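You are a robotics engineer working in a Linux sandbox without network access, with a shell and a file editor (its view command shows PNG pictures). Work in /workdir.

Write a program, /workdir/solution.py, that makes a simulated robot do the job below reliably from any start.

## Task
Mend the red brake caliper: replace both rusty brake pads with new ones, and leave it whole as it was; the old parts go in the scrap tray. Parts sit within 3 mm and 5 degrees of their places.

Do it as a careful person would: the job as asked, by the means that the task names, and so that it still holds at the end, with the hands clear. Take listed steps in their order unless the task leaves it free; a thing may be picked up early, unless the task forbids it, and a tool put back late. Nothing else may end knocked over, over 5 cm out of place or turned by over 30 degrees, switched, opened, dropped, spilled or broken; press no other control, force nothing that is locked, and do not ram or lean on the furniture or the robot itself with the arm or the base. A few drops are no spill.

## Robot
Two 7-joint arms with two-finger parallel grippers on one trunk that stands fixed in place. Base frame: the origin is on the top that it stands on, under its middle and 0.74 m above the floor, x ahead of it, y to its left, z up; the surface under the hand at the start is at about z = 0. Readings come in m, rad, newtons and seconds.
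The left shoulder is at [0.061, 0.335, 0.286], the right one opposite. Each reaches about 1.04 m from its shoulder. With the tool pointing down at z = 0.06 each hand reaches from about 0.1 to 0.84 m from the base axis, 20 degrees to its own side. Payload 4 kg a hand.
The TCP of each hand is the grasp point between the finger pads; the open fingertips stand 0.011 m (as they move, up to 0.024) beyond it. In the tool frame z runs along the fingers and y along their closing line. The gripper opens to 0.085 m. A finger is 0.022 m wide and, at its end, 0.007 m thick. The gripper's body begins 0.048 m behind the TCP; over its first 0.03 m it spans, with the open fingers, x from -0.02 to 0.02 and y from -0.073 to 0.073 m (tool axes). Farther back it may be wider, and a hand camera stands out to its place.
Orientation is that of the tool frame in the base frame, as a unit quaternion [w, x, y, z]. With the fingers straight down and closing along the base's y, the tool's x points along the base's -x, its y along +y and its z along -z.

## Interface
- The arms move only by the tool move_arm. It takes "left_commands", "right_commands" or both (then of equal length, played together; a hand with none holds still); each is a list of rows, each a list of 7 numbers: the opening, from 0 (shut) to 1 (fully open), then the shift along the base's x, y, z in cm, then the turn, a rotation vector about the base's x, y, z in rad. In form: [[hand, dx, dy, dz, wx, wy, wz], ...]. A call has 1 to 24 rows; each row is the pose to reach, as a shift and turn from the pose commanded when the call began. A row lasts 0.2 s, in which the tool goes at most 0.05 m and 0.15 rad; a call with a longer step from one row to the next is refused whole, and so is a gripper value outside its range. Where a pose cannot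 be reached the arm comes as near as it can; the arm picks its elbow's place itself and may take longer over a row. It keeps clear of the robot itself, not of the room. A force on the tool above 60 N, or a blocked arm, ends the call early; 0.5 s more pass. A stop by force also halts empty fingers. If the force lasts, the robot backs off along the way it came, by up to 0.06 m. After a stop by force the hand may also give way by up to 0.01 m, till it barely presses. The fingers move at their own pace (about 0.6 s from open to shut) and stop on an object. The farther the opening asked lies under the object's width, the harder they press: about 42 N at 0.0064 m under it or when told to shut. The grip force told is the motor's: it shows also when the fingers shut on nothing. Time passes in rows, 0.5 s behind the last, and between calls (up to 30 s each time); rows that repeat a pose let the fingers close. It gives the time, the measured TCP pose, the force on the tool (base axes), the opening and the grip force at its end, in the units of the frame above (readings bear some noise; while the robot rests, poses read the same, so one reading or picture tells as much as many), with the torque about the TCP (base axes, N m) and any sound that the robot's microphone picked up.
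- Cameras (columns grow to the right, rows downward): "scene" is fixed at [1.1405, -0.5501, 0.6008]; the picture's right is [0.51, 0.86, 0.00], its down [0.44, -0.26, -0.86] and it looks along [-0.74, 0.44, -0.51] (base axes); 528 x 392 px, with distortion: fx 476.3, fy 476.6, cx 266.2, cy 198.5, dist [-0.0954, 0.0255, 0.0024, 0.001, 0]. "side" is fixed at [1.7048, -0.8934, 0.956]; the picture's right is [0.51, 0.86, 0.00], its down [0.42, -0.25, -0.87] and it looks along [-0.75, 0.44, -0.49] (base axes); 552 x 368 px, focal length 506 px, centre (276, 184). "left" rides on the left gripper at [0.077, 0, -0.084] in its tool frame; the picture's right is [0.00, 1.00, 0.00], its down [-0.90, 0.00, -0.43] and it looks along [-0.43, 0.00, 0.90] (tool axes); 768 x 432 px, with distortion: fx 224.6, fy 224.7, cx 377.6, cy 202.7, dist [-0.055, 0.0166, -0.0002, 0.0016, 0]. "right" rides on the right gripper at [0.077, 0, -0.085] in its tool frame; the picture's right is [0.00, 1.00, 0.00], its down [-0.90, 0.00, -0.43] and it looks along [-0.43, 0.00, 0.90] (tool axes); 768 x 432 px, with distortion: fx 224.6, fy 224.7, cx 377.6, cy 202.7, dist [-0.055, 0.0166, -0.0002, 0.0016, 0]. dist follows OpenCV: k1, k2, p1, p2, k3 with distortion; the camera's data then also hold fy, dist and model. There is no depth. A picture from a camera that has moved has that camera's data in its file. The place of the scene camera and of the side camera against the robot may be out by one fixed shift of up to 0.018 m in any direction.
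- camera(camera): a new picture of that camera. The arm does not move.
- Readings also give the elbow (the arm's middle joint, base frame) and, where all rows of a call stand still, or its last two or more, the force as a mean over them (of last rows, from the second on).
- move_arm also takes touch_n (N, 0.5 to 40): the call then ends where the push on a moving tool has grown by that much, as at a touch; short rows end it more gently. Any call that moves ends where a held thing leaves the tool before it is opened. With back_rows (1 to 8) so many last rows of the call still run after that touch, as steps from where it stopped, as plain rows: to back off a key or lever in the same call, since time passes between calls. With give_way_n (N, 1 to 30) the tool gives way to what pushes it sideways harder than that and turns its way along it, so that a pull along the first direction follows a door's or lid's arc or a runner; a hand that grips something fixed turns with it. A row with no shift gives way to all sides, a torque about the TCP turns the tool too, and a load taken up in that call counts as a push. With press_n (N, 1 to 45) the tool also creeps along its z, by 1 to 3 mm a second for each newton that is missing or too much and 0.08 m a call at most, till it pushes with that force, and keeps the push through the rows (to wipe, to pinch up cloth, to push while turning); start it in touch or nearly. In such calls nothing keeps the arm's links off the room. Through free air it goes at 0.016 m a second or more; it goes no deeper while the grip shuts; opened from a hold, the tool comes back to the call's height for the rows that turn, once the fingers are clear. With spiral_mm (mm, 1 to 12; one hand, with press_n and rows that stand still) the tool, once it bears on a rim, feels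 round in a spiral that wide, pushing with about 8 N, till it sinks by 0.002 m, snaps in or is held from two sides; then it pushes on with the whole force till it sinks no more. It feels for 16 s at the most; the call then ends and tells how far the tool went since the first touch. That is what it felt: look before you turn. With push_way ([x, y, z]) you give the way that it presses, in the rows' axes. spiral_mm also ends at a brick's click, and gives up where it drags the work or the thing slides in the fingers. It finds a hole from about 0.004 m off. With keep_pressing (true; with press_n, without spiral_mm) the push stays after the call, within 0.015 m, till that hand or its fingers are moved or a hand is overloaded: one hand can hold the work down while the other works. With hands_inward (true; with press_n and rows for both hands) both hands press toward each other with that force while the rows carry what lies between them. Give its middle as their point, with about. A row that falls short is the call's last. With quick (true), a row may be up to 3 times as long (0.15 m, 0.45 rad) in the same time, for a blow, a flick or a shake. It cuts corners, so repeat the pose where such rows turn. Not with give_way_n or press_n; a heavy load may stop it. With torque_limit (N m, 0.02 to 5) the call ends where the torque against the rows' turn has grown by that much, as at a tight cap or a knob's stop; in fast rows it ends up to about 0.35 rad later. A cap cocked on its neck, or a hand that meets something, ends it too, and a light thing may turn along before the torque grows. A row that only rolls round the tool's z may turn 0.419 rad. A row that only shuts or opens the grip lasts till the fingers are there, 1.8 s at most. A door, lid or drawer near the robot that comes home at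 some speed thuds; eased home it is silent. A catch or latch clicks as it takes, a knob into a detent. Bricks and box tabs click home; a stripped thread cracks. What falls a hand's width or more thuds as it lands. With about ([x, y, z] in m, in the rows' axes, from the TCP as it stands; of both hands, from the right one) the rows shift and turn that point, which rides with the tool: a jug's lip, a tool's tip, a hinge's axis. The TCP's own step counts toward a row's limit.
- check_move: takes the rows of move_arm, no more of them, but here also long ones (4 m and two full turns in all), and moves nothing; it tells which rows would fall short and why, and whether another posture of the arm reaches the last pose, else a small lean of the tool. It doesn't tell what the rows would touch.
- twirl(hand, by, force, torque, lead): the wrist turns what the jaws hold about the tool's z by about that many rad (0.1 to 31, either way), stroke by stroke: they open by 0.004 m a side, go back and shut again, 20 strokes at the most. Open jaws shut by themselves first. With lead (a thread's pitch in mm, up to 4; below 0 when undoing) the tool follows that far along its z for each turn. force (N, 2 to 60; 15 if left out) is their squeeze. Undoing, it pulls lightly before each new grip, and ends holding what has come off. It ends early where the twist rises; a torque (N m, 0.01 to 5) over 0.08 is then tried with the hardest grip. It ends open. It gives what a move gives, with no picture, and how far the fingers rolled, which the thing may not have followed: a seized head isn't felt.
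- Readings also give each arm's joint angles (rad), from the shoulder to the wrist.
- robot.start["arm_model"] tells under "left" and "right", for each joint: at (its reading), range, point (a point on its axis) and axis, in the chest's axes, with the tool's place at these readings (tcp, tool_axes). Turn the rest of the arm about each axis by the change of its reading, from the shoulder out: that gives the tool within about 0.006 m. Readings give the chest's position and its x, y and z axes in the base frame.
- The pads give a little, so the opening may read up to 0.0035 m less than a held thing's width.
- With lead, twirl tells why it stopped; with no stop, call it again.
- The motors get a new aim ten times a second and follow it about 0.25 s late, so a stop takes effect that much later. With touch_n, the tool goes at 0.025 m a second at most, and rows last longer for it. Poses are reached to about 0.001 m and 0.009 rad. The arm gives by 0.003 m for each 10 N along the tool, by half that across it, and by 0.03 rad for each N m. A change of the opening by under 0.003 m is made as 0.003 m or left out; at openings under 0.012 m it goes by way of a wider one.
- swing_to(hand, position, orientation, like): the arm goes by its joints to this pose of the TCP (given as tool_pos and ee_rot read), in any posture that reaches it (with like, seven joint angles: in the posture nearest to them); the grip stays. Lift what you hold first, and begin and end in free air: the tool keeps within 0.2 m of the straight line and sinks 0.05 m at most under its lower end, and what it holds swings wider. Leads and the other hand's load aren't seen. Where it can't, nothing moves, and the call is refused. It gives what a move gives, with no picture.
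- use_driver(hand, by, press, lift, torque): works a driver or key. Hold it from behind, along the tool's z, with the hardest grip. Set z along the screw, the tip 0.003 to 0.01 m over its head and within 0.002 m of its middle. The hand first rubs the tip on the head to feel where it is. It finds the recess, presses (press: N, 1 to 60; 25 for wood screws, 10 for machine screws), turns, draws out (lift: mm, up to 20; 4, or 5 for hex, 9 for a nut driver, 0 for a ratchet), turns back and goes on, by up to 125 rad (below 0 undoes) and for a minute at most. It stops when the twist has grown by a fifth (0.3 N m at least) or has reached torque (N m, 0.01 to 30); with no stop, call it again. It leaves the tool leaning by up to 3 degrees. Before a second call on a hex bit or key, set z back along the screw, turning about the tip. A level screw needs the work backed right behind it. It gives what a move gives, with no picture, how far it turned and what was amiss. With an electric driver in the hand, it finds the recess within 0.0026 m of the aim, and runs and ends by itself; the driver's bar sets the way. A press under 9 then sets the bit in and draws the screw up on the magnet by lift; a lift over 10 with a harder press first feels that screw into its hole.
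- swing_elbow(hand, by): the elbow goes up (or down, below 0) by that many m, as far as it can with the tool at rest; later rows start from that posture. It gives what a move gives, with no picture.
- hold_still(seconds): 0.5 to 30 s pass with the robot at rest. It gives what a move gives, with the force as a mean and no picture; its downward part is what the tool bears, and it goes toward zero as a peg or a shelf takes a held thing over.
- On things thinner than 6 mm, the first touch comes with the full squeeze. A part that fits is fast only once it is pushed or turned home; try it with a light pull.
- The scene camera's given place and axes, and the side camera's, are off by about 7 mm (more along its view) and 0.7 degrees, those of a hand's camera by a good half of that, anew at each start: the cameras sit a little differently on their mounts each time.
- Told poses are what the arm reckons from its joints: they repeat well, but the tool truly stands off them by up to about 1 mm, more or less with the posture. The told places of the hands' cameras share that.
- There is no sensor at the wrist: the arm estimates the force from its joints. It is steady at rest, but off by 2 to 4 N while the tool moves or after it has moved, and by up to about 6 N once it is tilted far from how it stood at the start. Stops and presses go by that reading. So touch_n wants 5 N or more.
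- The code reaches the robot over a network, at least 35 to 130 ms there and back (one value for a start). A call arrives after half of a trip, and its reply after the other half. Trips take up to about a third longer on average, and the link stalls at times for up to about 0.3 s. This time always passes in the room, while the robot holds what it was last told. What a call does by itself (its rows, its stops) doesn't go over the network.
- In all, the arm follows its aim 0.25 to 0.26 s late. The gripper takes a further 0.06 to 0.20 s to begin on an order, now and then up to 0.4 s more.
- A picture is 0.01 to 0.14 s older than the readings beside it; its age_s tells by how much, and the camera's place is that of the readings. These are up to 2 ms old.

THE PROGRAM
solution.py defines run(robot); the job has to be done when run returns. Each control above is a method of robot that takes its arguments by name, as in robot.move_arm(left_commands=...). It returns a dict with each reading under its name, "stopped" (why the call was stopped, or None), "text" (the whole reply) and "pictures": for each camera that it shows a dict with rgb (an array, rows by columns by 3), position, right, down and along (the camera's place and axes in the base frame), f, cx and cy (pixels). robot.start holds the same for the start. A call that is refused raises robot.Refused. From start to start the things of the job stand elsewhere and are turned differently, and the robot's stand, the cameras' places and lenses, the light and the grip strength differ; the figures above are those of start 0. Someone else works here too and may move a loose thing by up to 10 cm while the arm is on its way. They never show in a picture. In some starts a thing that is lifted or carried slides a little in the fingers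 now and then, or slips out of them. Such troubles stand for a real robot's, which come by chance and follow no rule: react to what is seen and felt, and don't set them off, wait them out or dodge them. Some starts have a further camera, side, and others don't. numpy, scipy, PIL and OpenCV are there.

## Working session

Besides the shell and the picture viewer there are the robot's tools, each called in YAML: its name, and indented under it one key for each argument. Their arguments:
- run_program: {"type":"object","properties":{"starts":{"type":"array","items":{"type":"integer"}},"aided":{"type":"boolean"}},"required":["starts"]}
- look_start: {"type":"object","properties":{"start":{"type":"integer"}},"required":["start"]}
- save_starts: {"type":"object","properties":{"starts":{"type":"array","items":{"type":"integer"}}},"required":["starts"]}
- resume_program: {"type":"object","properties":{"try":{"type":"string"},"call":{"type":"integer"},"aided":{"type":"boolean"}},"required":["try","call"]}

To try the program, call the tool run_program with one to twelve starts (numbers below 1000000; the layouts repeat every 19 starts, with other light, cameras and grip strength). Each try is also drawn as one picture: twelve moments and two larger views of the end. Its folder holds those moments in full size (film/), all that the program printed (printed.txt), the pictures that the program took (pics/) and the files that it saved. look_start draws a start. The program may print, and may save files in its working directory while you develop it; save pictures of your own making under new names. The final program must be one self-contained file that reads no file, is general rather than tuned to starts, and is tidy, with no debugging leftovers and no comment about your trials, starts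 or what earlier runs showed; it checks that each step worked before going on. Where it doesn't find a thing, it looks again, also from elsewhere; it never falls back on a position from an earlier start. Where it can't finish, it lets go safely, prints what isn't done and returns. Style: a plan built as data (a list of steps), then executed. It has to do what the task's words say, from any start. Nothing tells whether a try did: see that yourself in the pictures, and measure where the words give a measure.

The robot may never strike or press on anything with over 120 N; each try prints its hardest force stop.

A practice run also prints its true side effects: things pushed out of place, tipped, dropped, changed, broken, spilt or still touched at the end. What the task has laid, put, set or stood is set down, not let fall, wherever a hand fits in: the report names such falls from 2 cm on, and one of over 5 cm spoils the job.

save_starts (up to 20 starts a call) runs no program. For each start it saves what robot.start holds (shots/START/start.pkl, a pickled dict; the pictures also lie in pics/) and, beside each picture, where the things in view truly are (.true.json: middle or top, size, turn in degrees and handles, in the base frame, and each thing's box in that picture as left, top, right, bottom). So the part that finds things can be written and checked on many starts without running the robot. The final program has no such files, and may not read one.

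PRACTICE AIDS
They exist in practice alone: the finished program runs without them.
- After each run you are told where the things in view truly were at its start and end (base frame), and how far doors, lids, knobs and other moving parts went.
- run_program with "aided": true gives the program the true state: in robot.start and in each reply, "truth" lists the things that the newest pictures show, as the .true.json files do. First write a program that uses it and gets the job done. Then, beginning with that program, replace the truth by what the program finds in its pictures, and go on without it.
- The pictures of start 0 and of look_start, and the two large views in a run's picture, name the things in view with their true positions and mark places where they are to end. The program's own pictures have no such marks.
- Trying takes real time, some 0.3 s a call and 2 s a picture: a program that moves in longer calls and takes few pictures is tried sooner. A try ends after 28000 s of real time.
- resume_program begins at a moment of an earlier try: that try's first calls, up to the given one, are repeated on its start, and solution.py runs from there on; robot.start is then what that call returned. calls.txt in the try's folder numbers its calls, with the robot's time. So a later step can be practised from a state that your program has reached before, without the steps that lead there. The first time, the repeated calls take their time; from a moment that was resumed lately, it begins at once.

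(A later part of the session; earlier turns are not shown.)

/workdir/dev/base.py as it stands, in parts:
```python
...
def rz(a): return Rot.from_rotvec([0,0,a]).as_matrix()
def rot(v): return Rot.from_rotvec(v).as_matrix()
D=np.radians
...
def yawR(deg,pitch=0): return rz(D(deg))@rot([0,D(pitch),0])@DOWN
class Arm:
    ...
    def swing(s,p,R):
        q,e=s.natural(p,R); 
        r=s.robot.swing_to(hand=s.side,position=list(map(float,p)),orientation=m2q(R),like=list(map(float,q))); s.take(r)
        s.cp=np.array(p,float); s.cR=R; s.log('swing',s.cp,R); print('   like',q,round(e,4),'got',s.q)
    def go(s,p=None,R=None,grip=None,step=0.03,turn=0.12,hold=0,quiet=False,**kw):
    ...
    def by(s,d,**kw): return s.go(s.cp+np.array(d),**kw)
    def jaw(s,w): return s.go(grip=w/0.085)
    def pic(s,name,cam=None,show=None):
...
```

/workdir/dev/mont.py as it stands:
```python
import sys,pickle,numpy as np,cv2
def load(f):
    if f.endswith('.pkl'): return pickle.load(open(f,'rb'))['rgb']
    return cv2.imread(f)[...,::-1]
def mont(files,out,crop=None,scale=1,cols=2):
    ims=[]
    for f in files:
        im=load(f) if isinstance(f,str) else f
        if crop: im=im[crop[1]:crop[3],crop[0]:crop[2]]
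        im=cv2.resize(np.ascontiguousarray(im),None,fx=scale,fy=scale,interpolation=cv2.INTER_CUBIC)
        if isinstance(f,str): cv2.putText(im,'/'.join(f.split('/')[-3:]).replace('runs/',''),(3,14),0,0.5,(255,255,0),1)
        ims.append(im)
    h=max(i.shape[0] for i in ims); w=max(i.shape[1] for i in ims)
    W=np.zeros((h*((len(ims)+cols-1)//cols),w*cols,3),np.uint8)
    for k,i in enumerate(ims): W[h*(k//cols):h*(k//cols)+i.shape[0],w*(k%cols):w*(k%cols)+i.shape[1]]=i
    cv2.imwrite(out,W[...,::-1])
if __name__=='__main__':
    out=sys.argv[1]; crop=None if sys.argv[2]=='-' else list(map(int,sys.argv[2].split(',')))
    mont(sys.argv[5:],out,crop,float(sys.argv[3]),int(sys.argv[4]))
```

View /tmp/a.png

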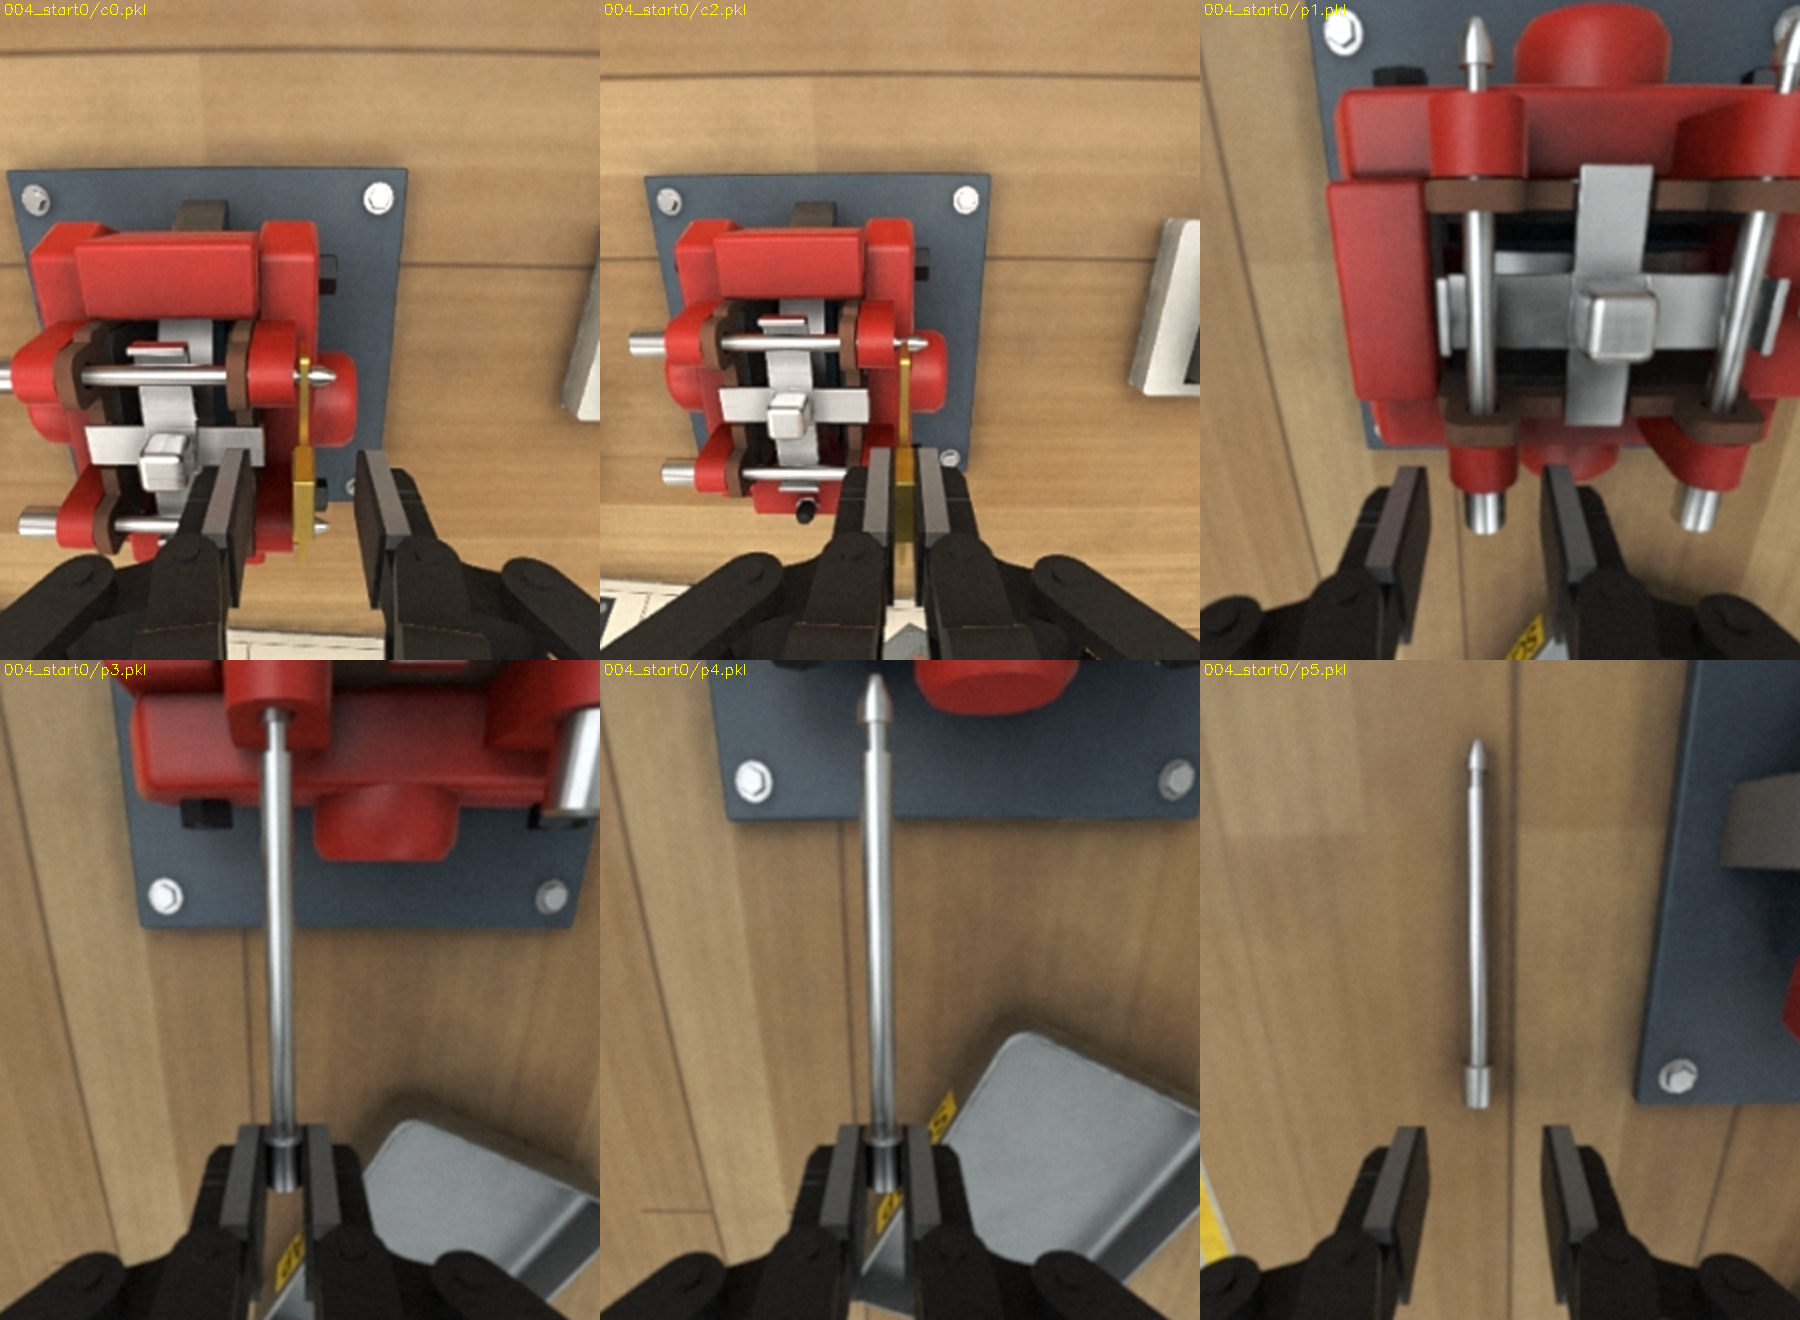

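```bash
cd /workdir; cat > dev/e4.py <<'EOF'
def run(robot):
    A=Arm(robot,'right'); L=Arm(robot,'left'); Q=dict(quiet=True)
    A.go([0.35,-0.40,0.3],yawR(-20),step=0.045,**Q)
    L.go([0.5,0.0,0.33],yawR(30),step=0.045,grip=0.03/0.085,**Q)
    L.go([0.429,-0.135,0.2],yawR(90),**Q)
    L.go([0.429,-0.135,0.130],**Q); L.jaw(0)
    L.by([0,0,0.03],step=0.004)
    L.by([0,0,0.06],**Q); L.go([0.40,-0.05,0.33],**Q); L.go([0.30,0.1,0.36],**Q)
    A.swing([0.50,-0.2,0.24],yawR(0))
    for y in (-0.1625,-0.1075):
        A.go([0.523,y,0.16],yawR(0),grip=0.026/0.085,**Q); A.go([0.523,y,0.113]); A.jaw(0)
        A.by([0.075,0,0],step=0.01); d=0.523+0.082-A.p[0]; A.by([d,0,0],step=0.003); A.by([A.p[0]-A.cp[0],0,0]); A.pic('q0',show='pad pin'); A.jaw(0.026); A.by([0,0,0.05],**Q); A.pic('q1',show='pad pin')
    A.go([0.47,-0.135,0.17],**Q); A.go([0.47,-0.135,0.118]); A.jaw(0); A.pic('s1',show='spring')
    for i in range(3): A.by([0,0,0.002])
    A.by([0,0,0.05]); A.pic('s2',show='spring'); A.go([0.36,-0.27,0.17],**Q); A.go([0.36,-0.27,0.045],**Q); A.by([0,0,-0.03],step=0.002,touch_n=5); A.jaw(0.03); A.by([0,0,0.04],**Q); A.pic('s3',show='spring,pad pin')
    A.go([0.36,-0.27,0.2],**Q); A.go([0.47,-0.135,0.2],**Q); A.go([0.48,-0.135,0.135],grip=1,**Q); A.pic('e0')
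    A.go([0.47,-0.135,0.2],yawR(-90),**Q); A.go([0.47,-0.15,0.135],**Q); A.pic('e1',show='pad')
    for k,x in enumerate((0.4465,0.4935)):
        A.go([x,-0.135,0.16],yawR(-90),grip=0.02/0.085,**Q); A.go([x,-0.135,0.101]); A.pic(f'd{k}0'); A.jaw(0)
        for i in range(4): A.by([0,0,0.003])
        A.by([0,0,0.07],step=0.01); A.pic(f'd{k}1',show='rusty')
        if k==0: A.pic('d_side',cam='scene')
        A.go([0.729-0.03+0.06*k,-0.093,0.2],**Q); A.go([0.729-0.03+0.06*k,-0.093,0.08],**Q); A.by([0,0,-0.03],step=0.002,touch_n=5); A.jaw(0.03); A.by([0,0,0.12]); A.pic(f'd{k}2',show='rusty')
    A.go([0.47,-0.135,0.2],**Q); A.go([0.47,-0.15,0.135],grip=1,**Q); A.pic('e2',show='pad')
    A.go([0.47,-0.135,0.2],yawR(-90,26),**Q); A.go([0.47,-0.17,0.135],**Q); A.pic('e3')
    A.go([0.47,-0.135,0.2],yawR(0),**Q); A.go([0.48,-0.135,0.135],**Q); A.pic('e4')
    A.go([0.47,-0.135,0.2],yawR(0),**Q)
EOF
cat dev/base.py dev/kin.py dev/e4.py > solution.py
```

```text
(no output)
```

run_program:
  starts: [0]
  aided: true

```text
start 0: the program ran to its end; ended at 121 s after 95 calls; force stops 0; side effects: bc clip is still touched; picture: runs/005_start0/film.png
truly, at the start (base frame, m): new brake pad middle [0.198, -0.155, 0.036], turned 0.0 degrees; new brake pad middle [0.262, -0.155, 0.036], turned 0.0 degrees; cross spring middle [0.47, -0.135, 0.095], turned 0.0 degrees; pad pin middle [0.472, -0.162, 0.096], turned -92.0 degrees; pad pin middle [0.472, -0.108, 0.096], turned -92.0 degrees; pin clip middle [0.429, -0.135, 0.106], turned 0.0 degrees; rusty brake pad middle [0.448, -0.135, 0.072], turned 0.0 degrees; rusty brake pad middle [0.492, -0.135, 0.072], turned 180.0 degrees; scrap top [0.729, -0.093, 0.004], turned -26.0 degrees; leaflet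 middle [0.569, 0.152, 0.133], turned -4.0 degrees; scrap tray middle [0.729, -0.093, 0.015], turned -26.0 degrees
truly, at the end (base frame, m): new brake pad middle [0.198, -0.155, 0.036], turned 0.0 degrees; new brake pad middle [0.262, -0.155, 0.036], turned 0.0 degrees; cross spring middle [0.36, -0.27, 0.012], turned 0.0 degrees; pad pin middle [0.553, -0.163, 0.088], turned -172.0 degrees; pad pin middle [0.542, -0.108, 0.093], turned 144.0 degrees; pin clip middle [0.3, 0.1, 0.337], turned 0.0 degrees; rusty brake pad middle [0.699, -0.093, 0.036], turned 0.0 degrees; rusty brake pad middle [0.488, -0.136, 0.072], turned -178.0 degrees; scrap top [0.729, -0.093, 0.004], turned -26.0 degrees; leaflet middle [0.569, 0.152, 0.133], turned -4.0 degrees; scrap tray middle [0.729, -0.093, 0.015], turned -26.0 degrees

go [ 0.6994 -0.0929  0.185 ] err [-0.5  0.1  0.2] rot [ 1. -1.  0.] f [-0.2  1.2  4.1] m [-0.14 -0.05 -0.13] w 0.0304 0.2  83.6 
   T d02 rusty brake pad [0.699, -0.093, 0.036] 0.0 0 [0.004, 0.069]
   T d02 rusty brake pad [0.492, -0.135, 0.072] 180.0 0 [0.04, 0.105]
go [ 0.4935 -0.135   0.101 ] err [ 0.3  0.4 -0.3] rot [ 0. -3.  1.] f [-1.9  1.2  2.6] m [-0.16 -0.24 -0.06] w 0.0195 0.1  87.7 
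go [ 0.4935 -0.135   0.101 ] err [-0.7  0.5 -0.1] rot [-0.  3.  3.] f [-4.1  2.8  1.7] m [-0.24 -0.21 -0.1 ] w 0.008 42.1  88.9 
go [ 0.4935 -0.135   0.104 ] err [-0.8 -0.2 -1.8] rot [-1.  4.  3.] f [-5.3  2.5 -2.7] m [-0.26 -0.37 -0.12] w 0.008 41.6  89.7 
go [ 0.4935 -0.135   0.107 ] err [-0.7 -0.1 -4.6] rot [-7.  4.  3.] f [-5.7  2.6 -7.9] m [-0.37 -0.4  -0.05] w 0.008 41.8  90.5 
go [ 0.4935 -0.135   0.11  ] err [-0.7  0.1 -7.4] rot [-8.  6.  3.] f [ -5.2   3.3 -15.5] m [-0.46 -0.45 -0.07] w 0.008 41.4  91.3 
go [ 0.4935 -0.135   0.113 ] err [ -0.7   0.1 -10.3] rot [-8.  6.  3.] f [ -2.7   5.6 -22. ] m [-0.44 -0.48 -0.07] w 0.008 42.0  92.1 
go [ 0.4935 -0.135   0.183 ] err [  0.8   0.4 -24.8] rot [ 1. -7.  1.] f [0.8 0.9 2.8] m [-0.04  0.   -0.07] w 0.0 33.4 stopped in row 6 (right hand): the held thing left the tool; the commanded pose is now the measured one 93.6 
   T d11 rusty brake pad [0.699, -0.093, 0.036] 0.0 0 [0.004, 0.069]
   T d11 rusty brake pad [0.489, -0.136, 0.072] -178.0 1 [0.04, 0.105]
go [ 0.759 -0.093  0.05 ] err [-5.8 -1.8 10.2] rot [  7. -10.   0.] f [-1.5  1.6  4.1] m [-0.27 -0.18 -0.03] w 0.0 33.8  103.9 
go [ 0.759 -0.093  0.05 ] err [-5.8 -1.8 10.1] rot [  7. -10.   0.] f [-1.4  1.5  4.4] m [-0.27 -0.18 -0.04] w 0.0301 0.0  105.1 
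go [ 0.759 -0.093  0.17 ] err [ -7.9  -2.4 -50.1] rot [  4. -18.   0.] f [-2.2  1.6  1.8] m [-0.37 -0.49 -0.09] w 0.0301 0.0  107.7 ['right hand out of reach, approached as far as the arm can: row 3 (row 3: joint 4 at its end (1 is at the shoulder); short by 0.031 m and 0.0 rad)']
   T d12 rusty brake pad [0.699, -0.093, 0.036] 0.0 0 [0.004, 0.069]
   T d12 rusty brake pad [0.488, -0.136, 0.072] -178.0 0 [0.04, 0.105]
   T e2 new brake pad [0.198, -0.155, 0.036] 0.0 0 [0.004, 0.069]
   T e2 new brake pad [0.262, -0.155, 0.036] 0.0 0 [0.004, 0.069]
   T e2 pad pin [0.553, -0.163, 0.088] -172.0 100 [0.074, 0.102]
   T e2 pad pin [0.542, -0.108, 0.093] 144.0 95 [0.082, 0.103]
   T e2 rusty brake pad [0.699, -0.093, 0.036] 0.0 0 [0.004, 0.069]
   T e2 rusty brake pad [0.488, -0.136, 0.072] -178.0 0 [0.04, 0.105]
```

```bash
cd /workdir; R=$(ls -d runs/*|tail -1); cut -c1-190 $R/printed.txt | head -58; python3 dev/mont.py /tmp/a.png 230,30,530,330 2.0 3 $R/{q1,s2,s3,e1,d01,d12,e2,e3,e4}.pkl
```

```text
go [ 0.429 -0.135  0.13 ] err [-0.2  0.3 -0.6] rot [-4.  1. -3.] f [ 0.9 -0.3  0.6] m [-0.16  0.07 -0.18] w 0.0061 40.0  7.9 
go [ 0.429 -0.135  0.16 ] err [-0.2  0.1  0.4] rot [-6.  0. -3.] f [-0.3  0.2  0. ] m [-0.19  0.04 -0.07] w 0.0061 40.2  10.1 ['heard: pop']
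swing [ 0.5  -0.2   0.24] err [ 0.1  0.2 -0.4] rot [2. 0. 4.] f [-3.6  2.7  2. ] m [-0.42 -0.59  0.01] w 0.0851 0.0  19.2 
   like [ 0.2821  0.4128 -0.0034  1.5553  0.0014  1.1735  2.8559] 0.0 got [0.25, 0.415, -0.051, 1.555, 0.021, 1.171, 2.841]
go [ 0.523  -0.1625  0.113 ] err [0.2 0.2 0.1] rot [ 4. -4.  4.] f [-2.7  1.5  3.7] m [-0.2  -0.47 -0.07] w 0.0269 0.1  21.6 
go [ 0.523  -0.1625  0.113 ] err [ 0.1  0.6 -0.1] rot [ 4. -4.  4.] f [-3.3  2.5  3.1] m [-0.17 -0.59 -0.04] w 0.0109 41.8  22.7 
go [ 0.598  -0.1625  0.113 ] err [-7.5  0.7 -2.6] rot [ 2. 18.  4.] f [-16.4   0.8   2. ] m [-0.14 -0.38 -0.2 ] w 0.0109 41.7  24.9 
go [ 0.6125 -0.1625  0.113 ] err [-6.8  0.6 -2.5] rot [ 0. 16.  6.] f [-12.7   1.5   2.1] m [-0.37 -0.09 -0.07] w 0.0109 41.7  26.5 
go [ 0.6057 -0.1625  0.113 ] err [-0.1 -0.1 -0.9] rot [ 4. -2.  0.] f [-2.1  2.   1.9] m [-0.22 -0.35 -0.22] w 0.0109 41.6  27.3 
   T q0 pad pin [0.554, -0.162, 0.096] -114.0 91 [0.09, 0.102]
   T q0 pad pin [0.472, -0.108, 0.096] -92.0 90 [0.09, 0.101]
go [ 0.6057 -0.1625  0.113 ] err [-0.2  0.   0.1] rot [ 4. -4.  0.] f [-2.   2.3  1.4] m [-0.43 -0.39 -0.14] w 0.0259 0.0  28.4 
   T q1 pad pin [0.553, -0.163, 0.088] -172.0 100 [0.074, 0.102]
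   T q1 pad pin [0.472, -0.108, 0.096] -92.0 90 [0.09, 0.101]
go [ 0.523  -0.1075  0.113 ] err [-0.3  0.1 -0.2] rot [2. 0. 0.] f [-1.8 -0.3  4.3] m [-0.03 -0.3  -0.01] w 0.0259 0.1  31.9 
go [ 0.523  -0.1075  0.113 ] err [0.1 0.  0. ] rot [2. 0. 0.] f [-1.3 -1.2  4.5] m [-0.08 -0.21  0.02] w 0.0109 41.5  33.1 
go [ 0.598  -0.1075  0.113 ] err [-8.2  1.6 -3.1] rot [ 0. 22.  8.] f [-15.6   1.3   1.8] m [-0.41 -0.14  0.  ] w 0.0109 41.8  35.3 
go [ 0.6132 -0.1075  0.113 ] err [-14.    2.3  -4.5] rot [-4. 36. 12.] f [-27.2  -1.2   2.7] m [-0.29 -0.16  0.15] w 0.0109 41.6  37.1 
go [ 0.5992 -0.1075  0.113 ] err [-0.4  0.7 -1. ] rot [ 2. -2.  2.] f [-2.6  0.   1.1] m [-0.02 -0.4   0.  ] w 0.0109 42.1  38.0 
   T q0 pad pin [0.553, -0.163, 0.088] -172.0 100 [0.074, 0.102]
   T q0 pad pin [0.542, -0.108, 0.096] 97.0 90 [0.09, 0.102]
go [ 0.5992 -0.1075  0.113 ] err [0.4 0.  0.2] rot [ 2. -2.  2.] f [-2.4  0.3  1.2] m [-0.08 -0.48 -0.04] w 0.0256 0.1  39.3 
   T q1 pad pin [0.553, -0.163, 0.088] -172.0 100 [0.074, 0.102]
   T q1 pad pin [0.542, -0.108, 0.096] 94.0 90 [0.09, 0.102]
go [ 0.47  -0.135  0.118] err [ 0.3 -0.5  0.1] rot [2. 0. 2.] f [-3.4  1.5  3.7] m [-0.14 -0.51 -0.17] w 0.0256 0.1  43.0 
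go [ 0.47  -0.135  0.118] err [ 0.3 -0.2 -0.1] rot [2. 0. 2.] f [-3.2  1.3  3.3] m [-0.12 -0.46 -0.2 ] w 0.0141 41.7  44.1 
   T s1 cross spring [0.47, -0.135, 0.095] 0.0 0 [0.084, 0.107]
go [ 0.47  -0.135  0.12 ] err [ 0.3 -0.2  0. ] rot [2. 0. 2.] f [-2.1  2.1  1.5] m [-0.21 -0.37 -0.25] w 0.0141 41.9  45.0 
go [ 0.47  -0.135  0.122] err [ 0.2 -0.3  0.3] rot [ 2. -2.  2.] f [-0.9  1.9  1.8] m [-0.26 -0.18 -0.17] w 0.0141 41.7  45.8 
go [ 0.47  -0.135  0.124] err [-0.4 -0.4  0.4] rot [ 2. -2.  2.] f [-1.6  1.   1.4] m [-0.12 -0.28 -0.22] w 0.0141 42.0  46.6 
go [ 0.47  -0.135  0.174] err [0.3 0.  1. ] rot [ 2. -2.  2.] f [-2.1  2.   0.6] m [-0.36 -0.42 -0.2 ] w 0.0141 41.5  47.6 
   T s2 cross spring [0.47, -0.135, 0.152] 0.0 0 [0.141, 0.164]
go [ 0.36  -0.27   0.015] err [ 0.1  0.1 18.9] rot [-4.  2.  0.] f [-2.3  0.8  3.7] m [-0.09 -0.46  0.  ] w 0.0141 41.6 stopped in row 8 (right hand): the force on the tool changed by as muc
go [ 0.3601 -0.2699  0.0339] err [ 0.  -0.1  0. ] rot [0. 0. 0.] f [-2.4  0.6  3.1] m [-0.09 -0.48 -0.02] w 0.0296 0.0  54.5 
   T s3 cross spring [0.36, -0.27, 0.012] 0.0 0 [0.0, 0.023]
   T s3 pad pin [0.553, -0.163, 0.088] -172.0 100 [0.074, 0.102]
   T s3 pad pin [0.542, -0.108, 0.096] 94.0 90 [0.09, 0.102]
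   T e1 new brake pad [0.198, -0.155, 0.036] 0.0 0 [0.004, 0.069]
   T e1 new brake pad [0.262, -0.155, 0.036] 0.0 0 [0.004, 0.069]
   T e1 pad pin [0.553, -0.163, 0.088] -172.0 100 [0.074, 0.102]
   T e1 pad pin [0.542, -0.108, 0.096] 94.0 90 [0.09, 0.102]
   T e1 rusty brake pad [0.448, -0.135, 0.072] 0.0 0 [0.04, 0.105]
   T e1 rusty brake pad [0.492, -0.135, 0.072] 180.0 0 [0.04, 0.105]
go [ 0.4465 -0.135   0.101 ] err [ 0.  -0.3 -1. ] rot [ 0. -3.  1.] f [-2.   0.4  3.3] m [-0.04 -0.33  0.04] w 0.0203 0.1  67.5 
go [ 0.4465 -0.135   0.101 ] err [ 1.1 -0.7 -0.2] rot [ 1. -4. -0.] f [-0.2 -0.4  3. ] m [ 0.03 -0.53 -0.14] w 0.008 42.0  68.8 
go [ 0.4465 -0.135   0.104 ] err [ 1.1 -0.4 -1. ] rot [ 0. -6. -0.] f [0.8 1.6 0.5] m [-0.22 -0.57 -0.12] w 0.008 42.0  69.5 
go [ 0.4465 -0.135   0.107 ] err [ 1.  -0.1 -0.9] rot [ 1. -4.  1.] f [ 1.7  1.1 -0.4] m [-0.16 -0.34 -0.24] w 0.008 41.8  70.3 
go [ 0.4465 -0.135   0.11  ] err [ 1.1 -0.4 -1.3] rot [ 0. -6.  1.] f [ 1.   1.3 -0.3] m [-0.3  -0.38 -0.24] w 0.008 41.5  71.1 
go [ 0.4465 -0.135   0.113 ] err [ 1.  -0.5 -1.4] rot [ 0. -6.  1.] f [ 1.5  2.1 -1.1] m [-0.28 -0.61 -0.22] w 0.008 41.8  71.9 
go [ 0.4465 -0.135   0.183 ] err [-0.8 -0.1 -0.2] rot [ 1. -4.  1.] f [-2.  -0.3 -2.4] m [ 0.   -0.35 -0.15] w 0.008 41.8  74.1 
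   T d01 rusty brake pad [0.446, -0.135, 0.154] 0.0 0 [0.121, 0.187]
   T d01 rusty brake pad [0.492, -0.135, 0.072] 180.0 0 [0.04, 0.105]
go [ 0.699 -0.093  0.05 ] err [ 0.4  0.1 15. ] rot [ 0. -3.  1.] f [-2.6  0.8  2.7] m [-0.2  -0.47 -0.02] w 0.008 41.7 stopped in row 11 (right hand): the force on the tool changed by as muc
go [ 0.6994 -0.0929  0.065 ] err [0. 0. 0.] rot [0. 0. 0.] f [-2.7  0.6  2.6] m [-0.14 -0.45 -0.03] w 0.0304 0.2  82.2 
go [ 0.6994 -0.0929  0.185 ] err [-0.5  0.1  0.2] rot [ 1. -1.  0.] f [-0.2  1.2  4.1] m [-0.14 -0.05 -0.13] w 0.0304 0.2  83.6 
   T d02 rusty brake pad [0.699, -0.093, 0.036] 0.0 0 [0.004, 0.069]
   T d02 rusty brake pad [0.492, -0.135, 0.072] 180.0 0 [0.04, 0.105]
go [ 0.4935 -0.135   0.101 ] err [ 0.3  0.4 -0.3] rot [ 0. -3.  1.] f [-1.9  1.2  2.6] m [-0.16 -0.24 -0.06] w 0.0195 0.1  87.7 
```

View /tmp/a.png

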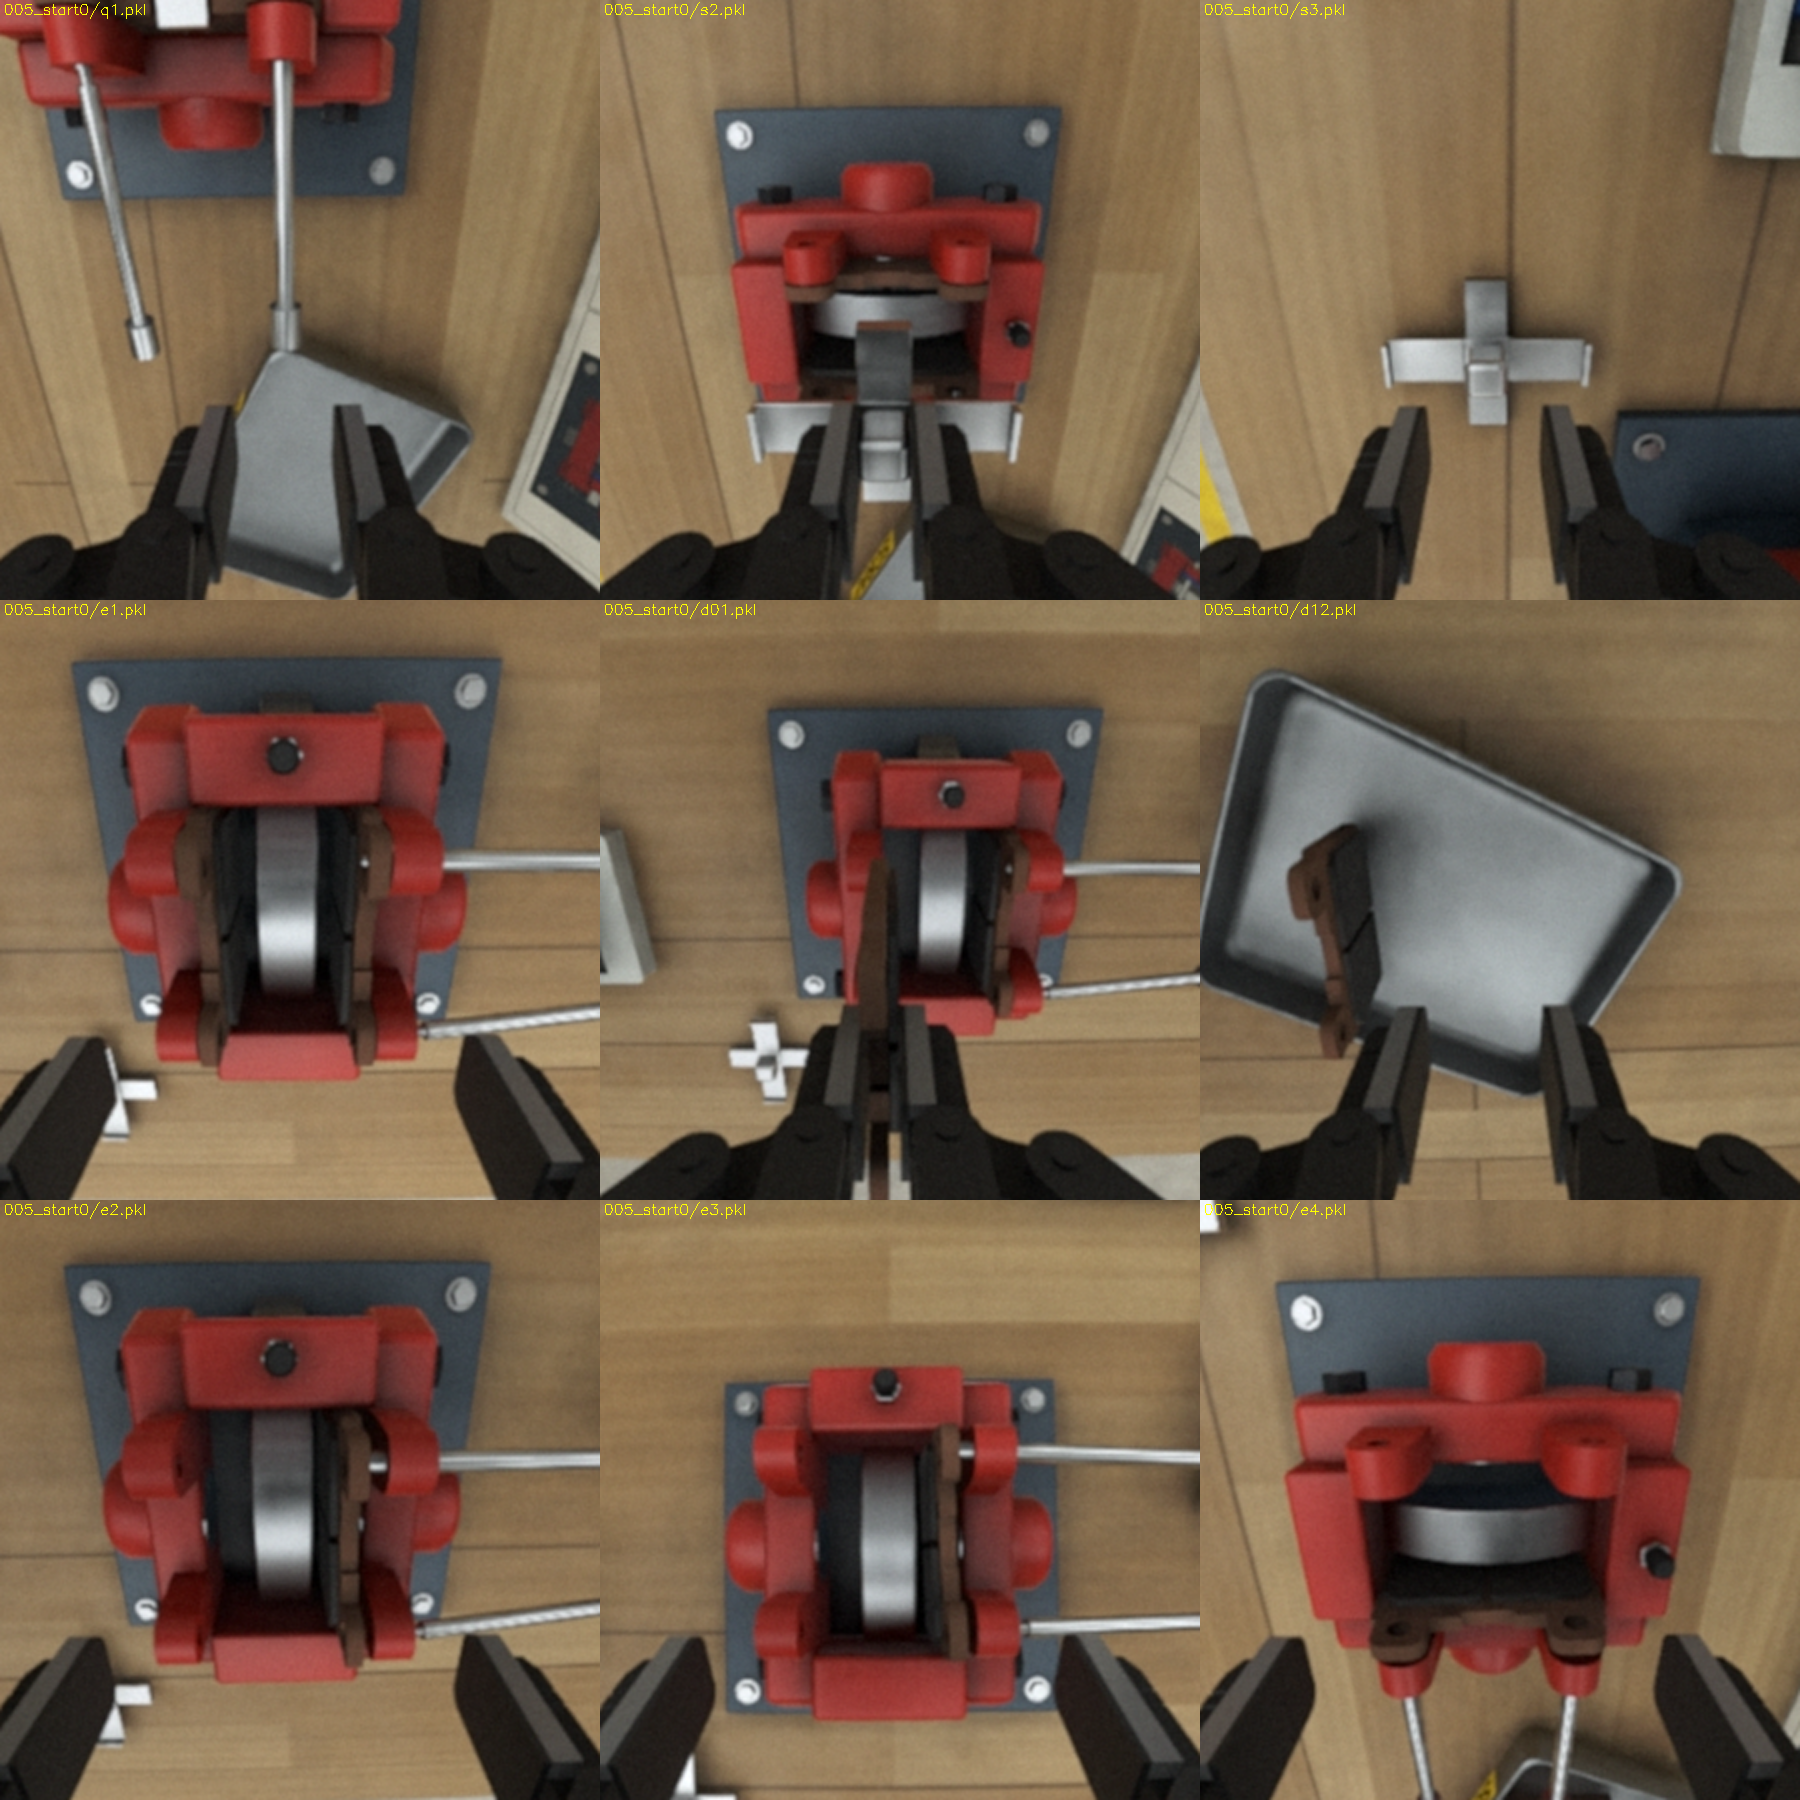

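```bash
cd /workdir; cat > dev/e5.py <<'EOF'
def slide(A,p1,R,seg=0.012,fmax=40,gain=0.8):
    p0=A.cp.copy(); u=np.array(p1)-p0; Ln=np.linalg.norm(u); u/=Ln
    c=np.zeros(3); w=np.zeros(3); s=0; f0=A.f.copy(); ca=0
    for it in range(30):
        s=(A.p-p0)@u
        if s>Ln-0.0007: break
        t=min(Ln,s+seg)
        A.go(p0+u*(t+ca)+c,rot(w)@R,step=0.006,quiet=True)
        e=A.p-p0; s2=e@u; e-=u*s2; er=Rot.from_matrix(A.R@R.T).as_rotvec()
        print('   slide s %.1f lag %.1f'%(s2*1e3,(t+ca-s2)*1e3),'e',np.round(e*1e3,1),'r',np.round(er*1e3),'df',A.f-f0,A.r['stopped'] or '',[l for l in A.r['text'].split('\n') if 'heard' in l] or '')
        if A.r['stopped'] or abs((A.f-f0)@u)>fmax: break
        c-=gain*e; w-=gain*er; ca=min(t+ca-s2,0.022)
        if s2-s<0.0005 and it>1: break
    s=(A.p-p0)@u
    A.go(p0+u*s,R)
def find(A,name,cam='scene'):
    A.pic('tmp',cam=cam); return [t for t in A.truth if t['name']==name]
def run(robot):
    A=Arm(robot,'right'); L=Arm(robot,'left'); Q=dict(quiet=True)
    A.swing([0.35,-0.40,0.3],yawR(-60))
    L.go([0.5,0.0,0.36],yawR(30),step=0.045,grip=0.03/0.085,**Q)
    L.go([0.429,-0.135,0.2],yawR(90),**Q)
    L.go([0.429,-0.135,0.130],**Q); L.jaw(0)
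    L.by([0,0,0.03],step=0.004)
    L.by([0,0,0.06],**Q); L.go([0.40,-0.08,0.36],**Q); L.go([0.30,0.15,0.38]); L.pic('c',show='clip')
    A.go([0.50,-0.2,0.24],yawR(0),**Q)
    for y in (-0.1625,-0.1075):
        A.go([0.523,y,0.16],yawR(0),grip=0.026/0.085,**Q); A.go([0.523,y,0.113],**Q); A.jaw(0)
        slide(A,[0.523+0.080,y,0.113],yawR(0)); A.pic('q0',show='pad pin'); A.jaw(0.026); A.by([0,0,0.05],**Q); A.pic('q1',show='pad pin')
    A.go([0.47,-0.135,0.17],**Q); A.go([0.47,-0.135,0.118],**Q); A.jaw(0)
    A.by([0,0,0.05]); A.go([0.36,-0.27,0.17]); A.go([0.36,-0.27,0.045]); A.pic('s2',show='spring'); A.by([0,0,-0.03],step=0.002,touch_n=5); A.jaw(0.03); A.by([0,0,0.13],**Q)
    for k,(x,yaw) in enumerate(((0.4935,0),(0.4465,-180))):
        A.go([x,-0.135,0.2],yawR(yaw),grip=1,**Q); A.go([x,-0.135,0.104]); A.pic(f'd{k}0'); A.jaw(0)
        A.by([0,0,0.08],step=0.01); A.pic(f'd{k}1',show='rusty')
        t=find(A,'scrap')[0]; ty=t['yaw']; u=rz(D(ty))[:,0]; c=np.array(t['top'])
        g=c+u*(-0.012 if k else 0.058)
        sg=1 if k==0 else -1
        A.go([0.58,-0.16,0.2],yawR(ty+yaw,-35*sg),**Q)
        b=c+u*(0.003 if k else 0.070)
        tcp=lambda a:b+(-u*np.sin(D(a))+np.array([0,0,np.cos(D(a))]))*0.058+A.cR[:,2]*-0.007
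        A.go(tcp(35)+[0,0,0.05]); A.pic(f'd{k}2',show='rusty'); A.go(tcp(35)+[0,0,0.01],**Q); A.by([0,0,-0.03],step=0.002,touch_n=5)
        for a in (50,62,74): A.go(tcp(a),step=0.005)
        A.pic(f'd{k}3',show='rusty,tray'); A.jaw(0.085); A.by([-0.03,0,0.1],**Q); A.pic(f'd{k}4',show='rusty,tray'); A.go([0.58,-0.16,0.22],**Q)
    for k,(x,yaw) in enumerate(((0.4465,-180),(0.4935,0))):
        A.go([0.3,-0.16,0.2],yawR(-180),grip=1,**Q)
        t=[t for t in find(A,'new brake pad') if t['centre'][2]<0.05][-1]; c=np.array(t['centre'])+[-0.005,0,0]
        A.go(c+[0,0,0.1],**Q); A.go([c[0],c[1],0.068]); A.jaw(0); A.by([0,0,0.05],step=0.01); A.by([0.03,0,0.08]); A.pic(f'n{k}0',show='new')
        A.go([x,-0.135,0.2],yawR(yaw+(0 if k==0 else -1e-3))) if k==0 else (A.go([0.4,-0.135,0.2],yawR(-90)),A.go([x,-0.135,0.2],yawR(0)))
        A.go([x+(0.001 if k==0 else -0.001),-0.135,0.172]); A.pic(f'n{k}1',show='new'); A.go([x,-0.135,0.100],step=0.004,touch_n=8); A.pic(f'n{k}2',show='new'); A.jaw(0.085); A.by([0,0,0.1],**Q); A.pic(f'n{k}3',show='new')
    t=find(A,'cross spring','right')[0]; c=np.array(t['centre'])
    A.go([c[0],c[1],0.17],yawR(t['yaw']),grip=0.3,**Q); A.go([c[0],c[1],0.0345],**Q); A.jaw(0); A.by([0,0,0.13]); A.go([0.47,-0.135,0.16],yawR(0)); A.pic('s4',show='spring'); A.go([0.47,-0.135,0.112],step=0.004,touch_n=6); A.jaw(0.026); A.by([0,0,0.05],**Q); A.pic('s5',show='spring')
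    for y in (-0.1625,-0.1075):
        A.go([0.6,y,0.17],**Q)
        t=min(find(A,'pad pin','right'),key=lambda t:abs(t['centre'][1]-y)); a=D(abs(t['tilt']-90)); c=np.array(t['centre'])
        R=yawR(0,np.degrees(a)); u=-R[:,0]; tip=c-u*0.052; piv=tip+u*0.008
        g=tip+u*0.103-R[:,2]*0.017
        A.go(g+[0,0,0.04],R,grip=0.3,**Q); A.go(g,R,**Q); A.jaw(0); A.go([piv[0]+0.095,y,0.113],yawR(0),step=0.004); A.pic('q2',show='pad pin')
        slide(A,[0.518,y,0.113],yawR(0)); A.jaw(0.026); A.by([0,0,0.06],**Q); A.pic('q3',show='pad pin')
    A.go([0.35,-0.40,0.3],yawR(-60),**Q)
    L.go([0.40,-0.08,0.36],**Q); L.go([0.429,-0.135,0.17]); L.pic('c2',show='clip'); L.go([0.429,-0.135,0.145]); L.go([0.429,-0.135,0.122],step=0.002,touch_n=20); L.go([0.429,-0.135,0.130]); L.jaw(0.03); L.by([0,0,0.1],**Q); L.pic('c3',show='clip')
EOF
cat dev/base.py dev/kin.py dev/e5.py > solution.py
```

```text
(no output)
```

run_program:
  starts: [0]
  aided: true

```text
start 0: the program ran to its end; ended at 226 s after 188 calls; force stops 2, the hardest at 101 N; side effects: none; picture: runs/006_start0/film.png
truly, at the start (base frame, m): new brake pad middle [0.198, -0.155, 0.036], turned 0.0 degrees; new brake pad middle [0.262, -0.155, 0.036], turned 0.0 degrees; cross spring middle [0.47, -0.135, 0.095], turned 0.0 degrees; pad pin middle [0.472, -0.162, 0.096], turned -92.0 degrees; pad pin middle [0.472, -0.108, 0.096], turned -92.0 degrees; pin clip middle [0.429, -0.135, 0.106], turned 0.0 degrees; rusty brake pad middle [0.448, -0.135, 0.072], turned 0.0 degrees; rusty brake pad middle [0.492, -0.135, 0.072], turned 180.0 degrees; scrap top [0.729, -0.093, 0.004], turned -26.0 degrees; leaflet middle [0.569, 0.152, 0.133], turned -4.0 degrees; scrap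 tray middle [0.729, -0.093, 0.015], turned -26.0 degrees
truly, at the end (base frame, m): new brake pad middle [0.476, -0.137, 0.096], turned 178.0 degrees; new brake pad middle [0.457, -0.134, 0.103], turned 0.0 degrees; cross spring middle [0.461, -0.133, 0.126], turned 0.0 degrees; pad pin middle [0.536, -0.162, 0.094], turned -114.0 degrees; pad pin middle [0.538, -0.108, 0.094], turned -112.0 degrees; pin clip middle [0.429, -0.135, 0.107], turned 1.0 degrees; rusty brake pad middle [0.449, -0.135, 0.073], turned 0.0 degrees; rusty brake pad middle [0.741, -0.105, 0.008], turned -87.0 degrees; scrap top [0.729, -0.093, 0.004], turned -26.0 degrees; leaflet middle [0.569, 0.152, 0.133], turned -4.0 degrees; scrap tray middle [0.729, -0.093, 0.015], turned -26.0 degrees
 [0.536, -0.162, 0.095] -105.0 92 [0.087, 0.103]
   T q2 pad pin [0.542, -0.108, 0.096] -92.0 90 [0.09, 0.102]
   slide s 3.9 lag 8.1 e [ 0.  -2.4  2.9] r [  0. -24. -10.] df [15.1 -0.5 -0.6]  
   slide s 11.3 lag 12.7 e [ 0.  -1.9  2.2] r [  4. -12.  -8.] df [25.  -1.3  1.3]  
   slide s 22.8 lag 13.2 e [ 0.  -0.8 -0.2] r [-4. -8.  4.] df [26.1 -1.1  1.6]  
   slide s 35.1 lag 12.9 e [ 0.  -0.7 -0.6] r [-2. -4. -2.] df [25.9 -2.6  0. ]  
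   slide s 47.6 lag 12.4 e [ 0.  -0.1 -0.3] r [0. 6. 4.] df [24.8 -3.2  0.8]  
   slide s 58.8 lag 13.2 e [ 0.  -0.1  0. ] r [4. 0. 2.] df [25.2 -3.8  0.2]  
   slide s 70.8 lag 13.2 e [ 0.  -0.1 -0.4] r [-4.  0. -2.] df [26.6 -4.5 -1.7]  
   slide s 73.1 lag 15.2 e [ 0.  -0.4 -0.3] r [-2. -2. -4.] df [30.  -4.9 -1.2]  
   slide s 73.2 lag 17.1 e [ 0.  -0.1 -0.1] r [ -8. -12.  12.] df [32.2 -6.7  4.8]  
go [ 0.5199 -0.1075  0.113 ] err [ 0.1 -0.2 -0.2] rot [-4. -8.  8.] f [28.2 -3.8  4.2] m [ 0.2  -0.44 -0.02] w 0.0056 39.7  208.2 ['stops so far: 2, the hardest at 101 N']
go [ 0.5199 -0.1075  0.113 ] err [ 0.  -3.6 -1.4] rot [-8. -8.  0.] f [-1.1 -0.8  1.4] m [ 0.09 -0.12 -0.14] w 0.0259 0.0 stopped in row 1 (right hand): the arm was blocked (hand on something outside); the commanded pose is now the  209.7 ['stops so far: 3, the hardest at 101 N']
   T q3 pad pin [0.536, -0.162, 0.094] -112.0 93 [0.085, 0.103]
   T q3 pad pin [0.538, -0.108, 0.094] -112.0 93 [0.085, 0.103]
go [ 0.429 -0.135  0.17 ] err [-0.2 -0.5  0. ] rot [-0. -3.  3.] f [-0.7 -1.   1.9] m [-0.02  0.07 -0.18] w 0.0061 39.8  218.3 ['stops so far: 3, the hardest at 101 N']
   T c2 pin clip [0.429, -0.135, 0.146] 0.0 0 [0.129, 0.163]
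go [ 0.429 -0.135  0.145] err [-0.3 -0.2  0.1] rot [0. 0. 3.] f [0.5 0.2 0.8] m [-0.22  0.17 -0.19] w 0.0061 40.6  219.2 ['stops so far: 3, the hardest at 101 N']
go [ 0.429 -0.135  0.122] err [ 0.1 -1.2 15.7] rot [-3. -6.  3.] f [ 0.  -0.8  2.5] m [-0.24  0.   -0.12] w 0.0061 40.1 stopped in row 12 (left hand): the force on the tool changed by as much as was asked; the commanded pose now l 222.3 ['stops so far: 3, the hardest at 101 N']
go [ 0.429 -0.135  0.13 ] err [ 0.3 -1.1  6.7] rot [-3. -0. -0.] f [-1.1 -0.9 11.5] m [-0.2  -0.04 -0.12] w 0.0061 40.7  223.1 ['stops so far: 3, the hardest at 101 N']
go [ 0.429 -0.135  0.13 ] err [-2.9 -1.8  9.5] rot [-6. -0. -3.] f [-4.1 -0.2  3.8] m [-0.22  0.03 -0.13] w 0.0304 0.1  224.9 ['stops so far: 3, the hardest at 101 N']
   T c3 pin clip [0.429, -0.135, 0.107] 1.0 0 [0.09, 0.124]
```

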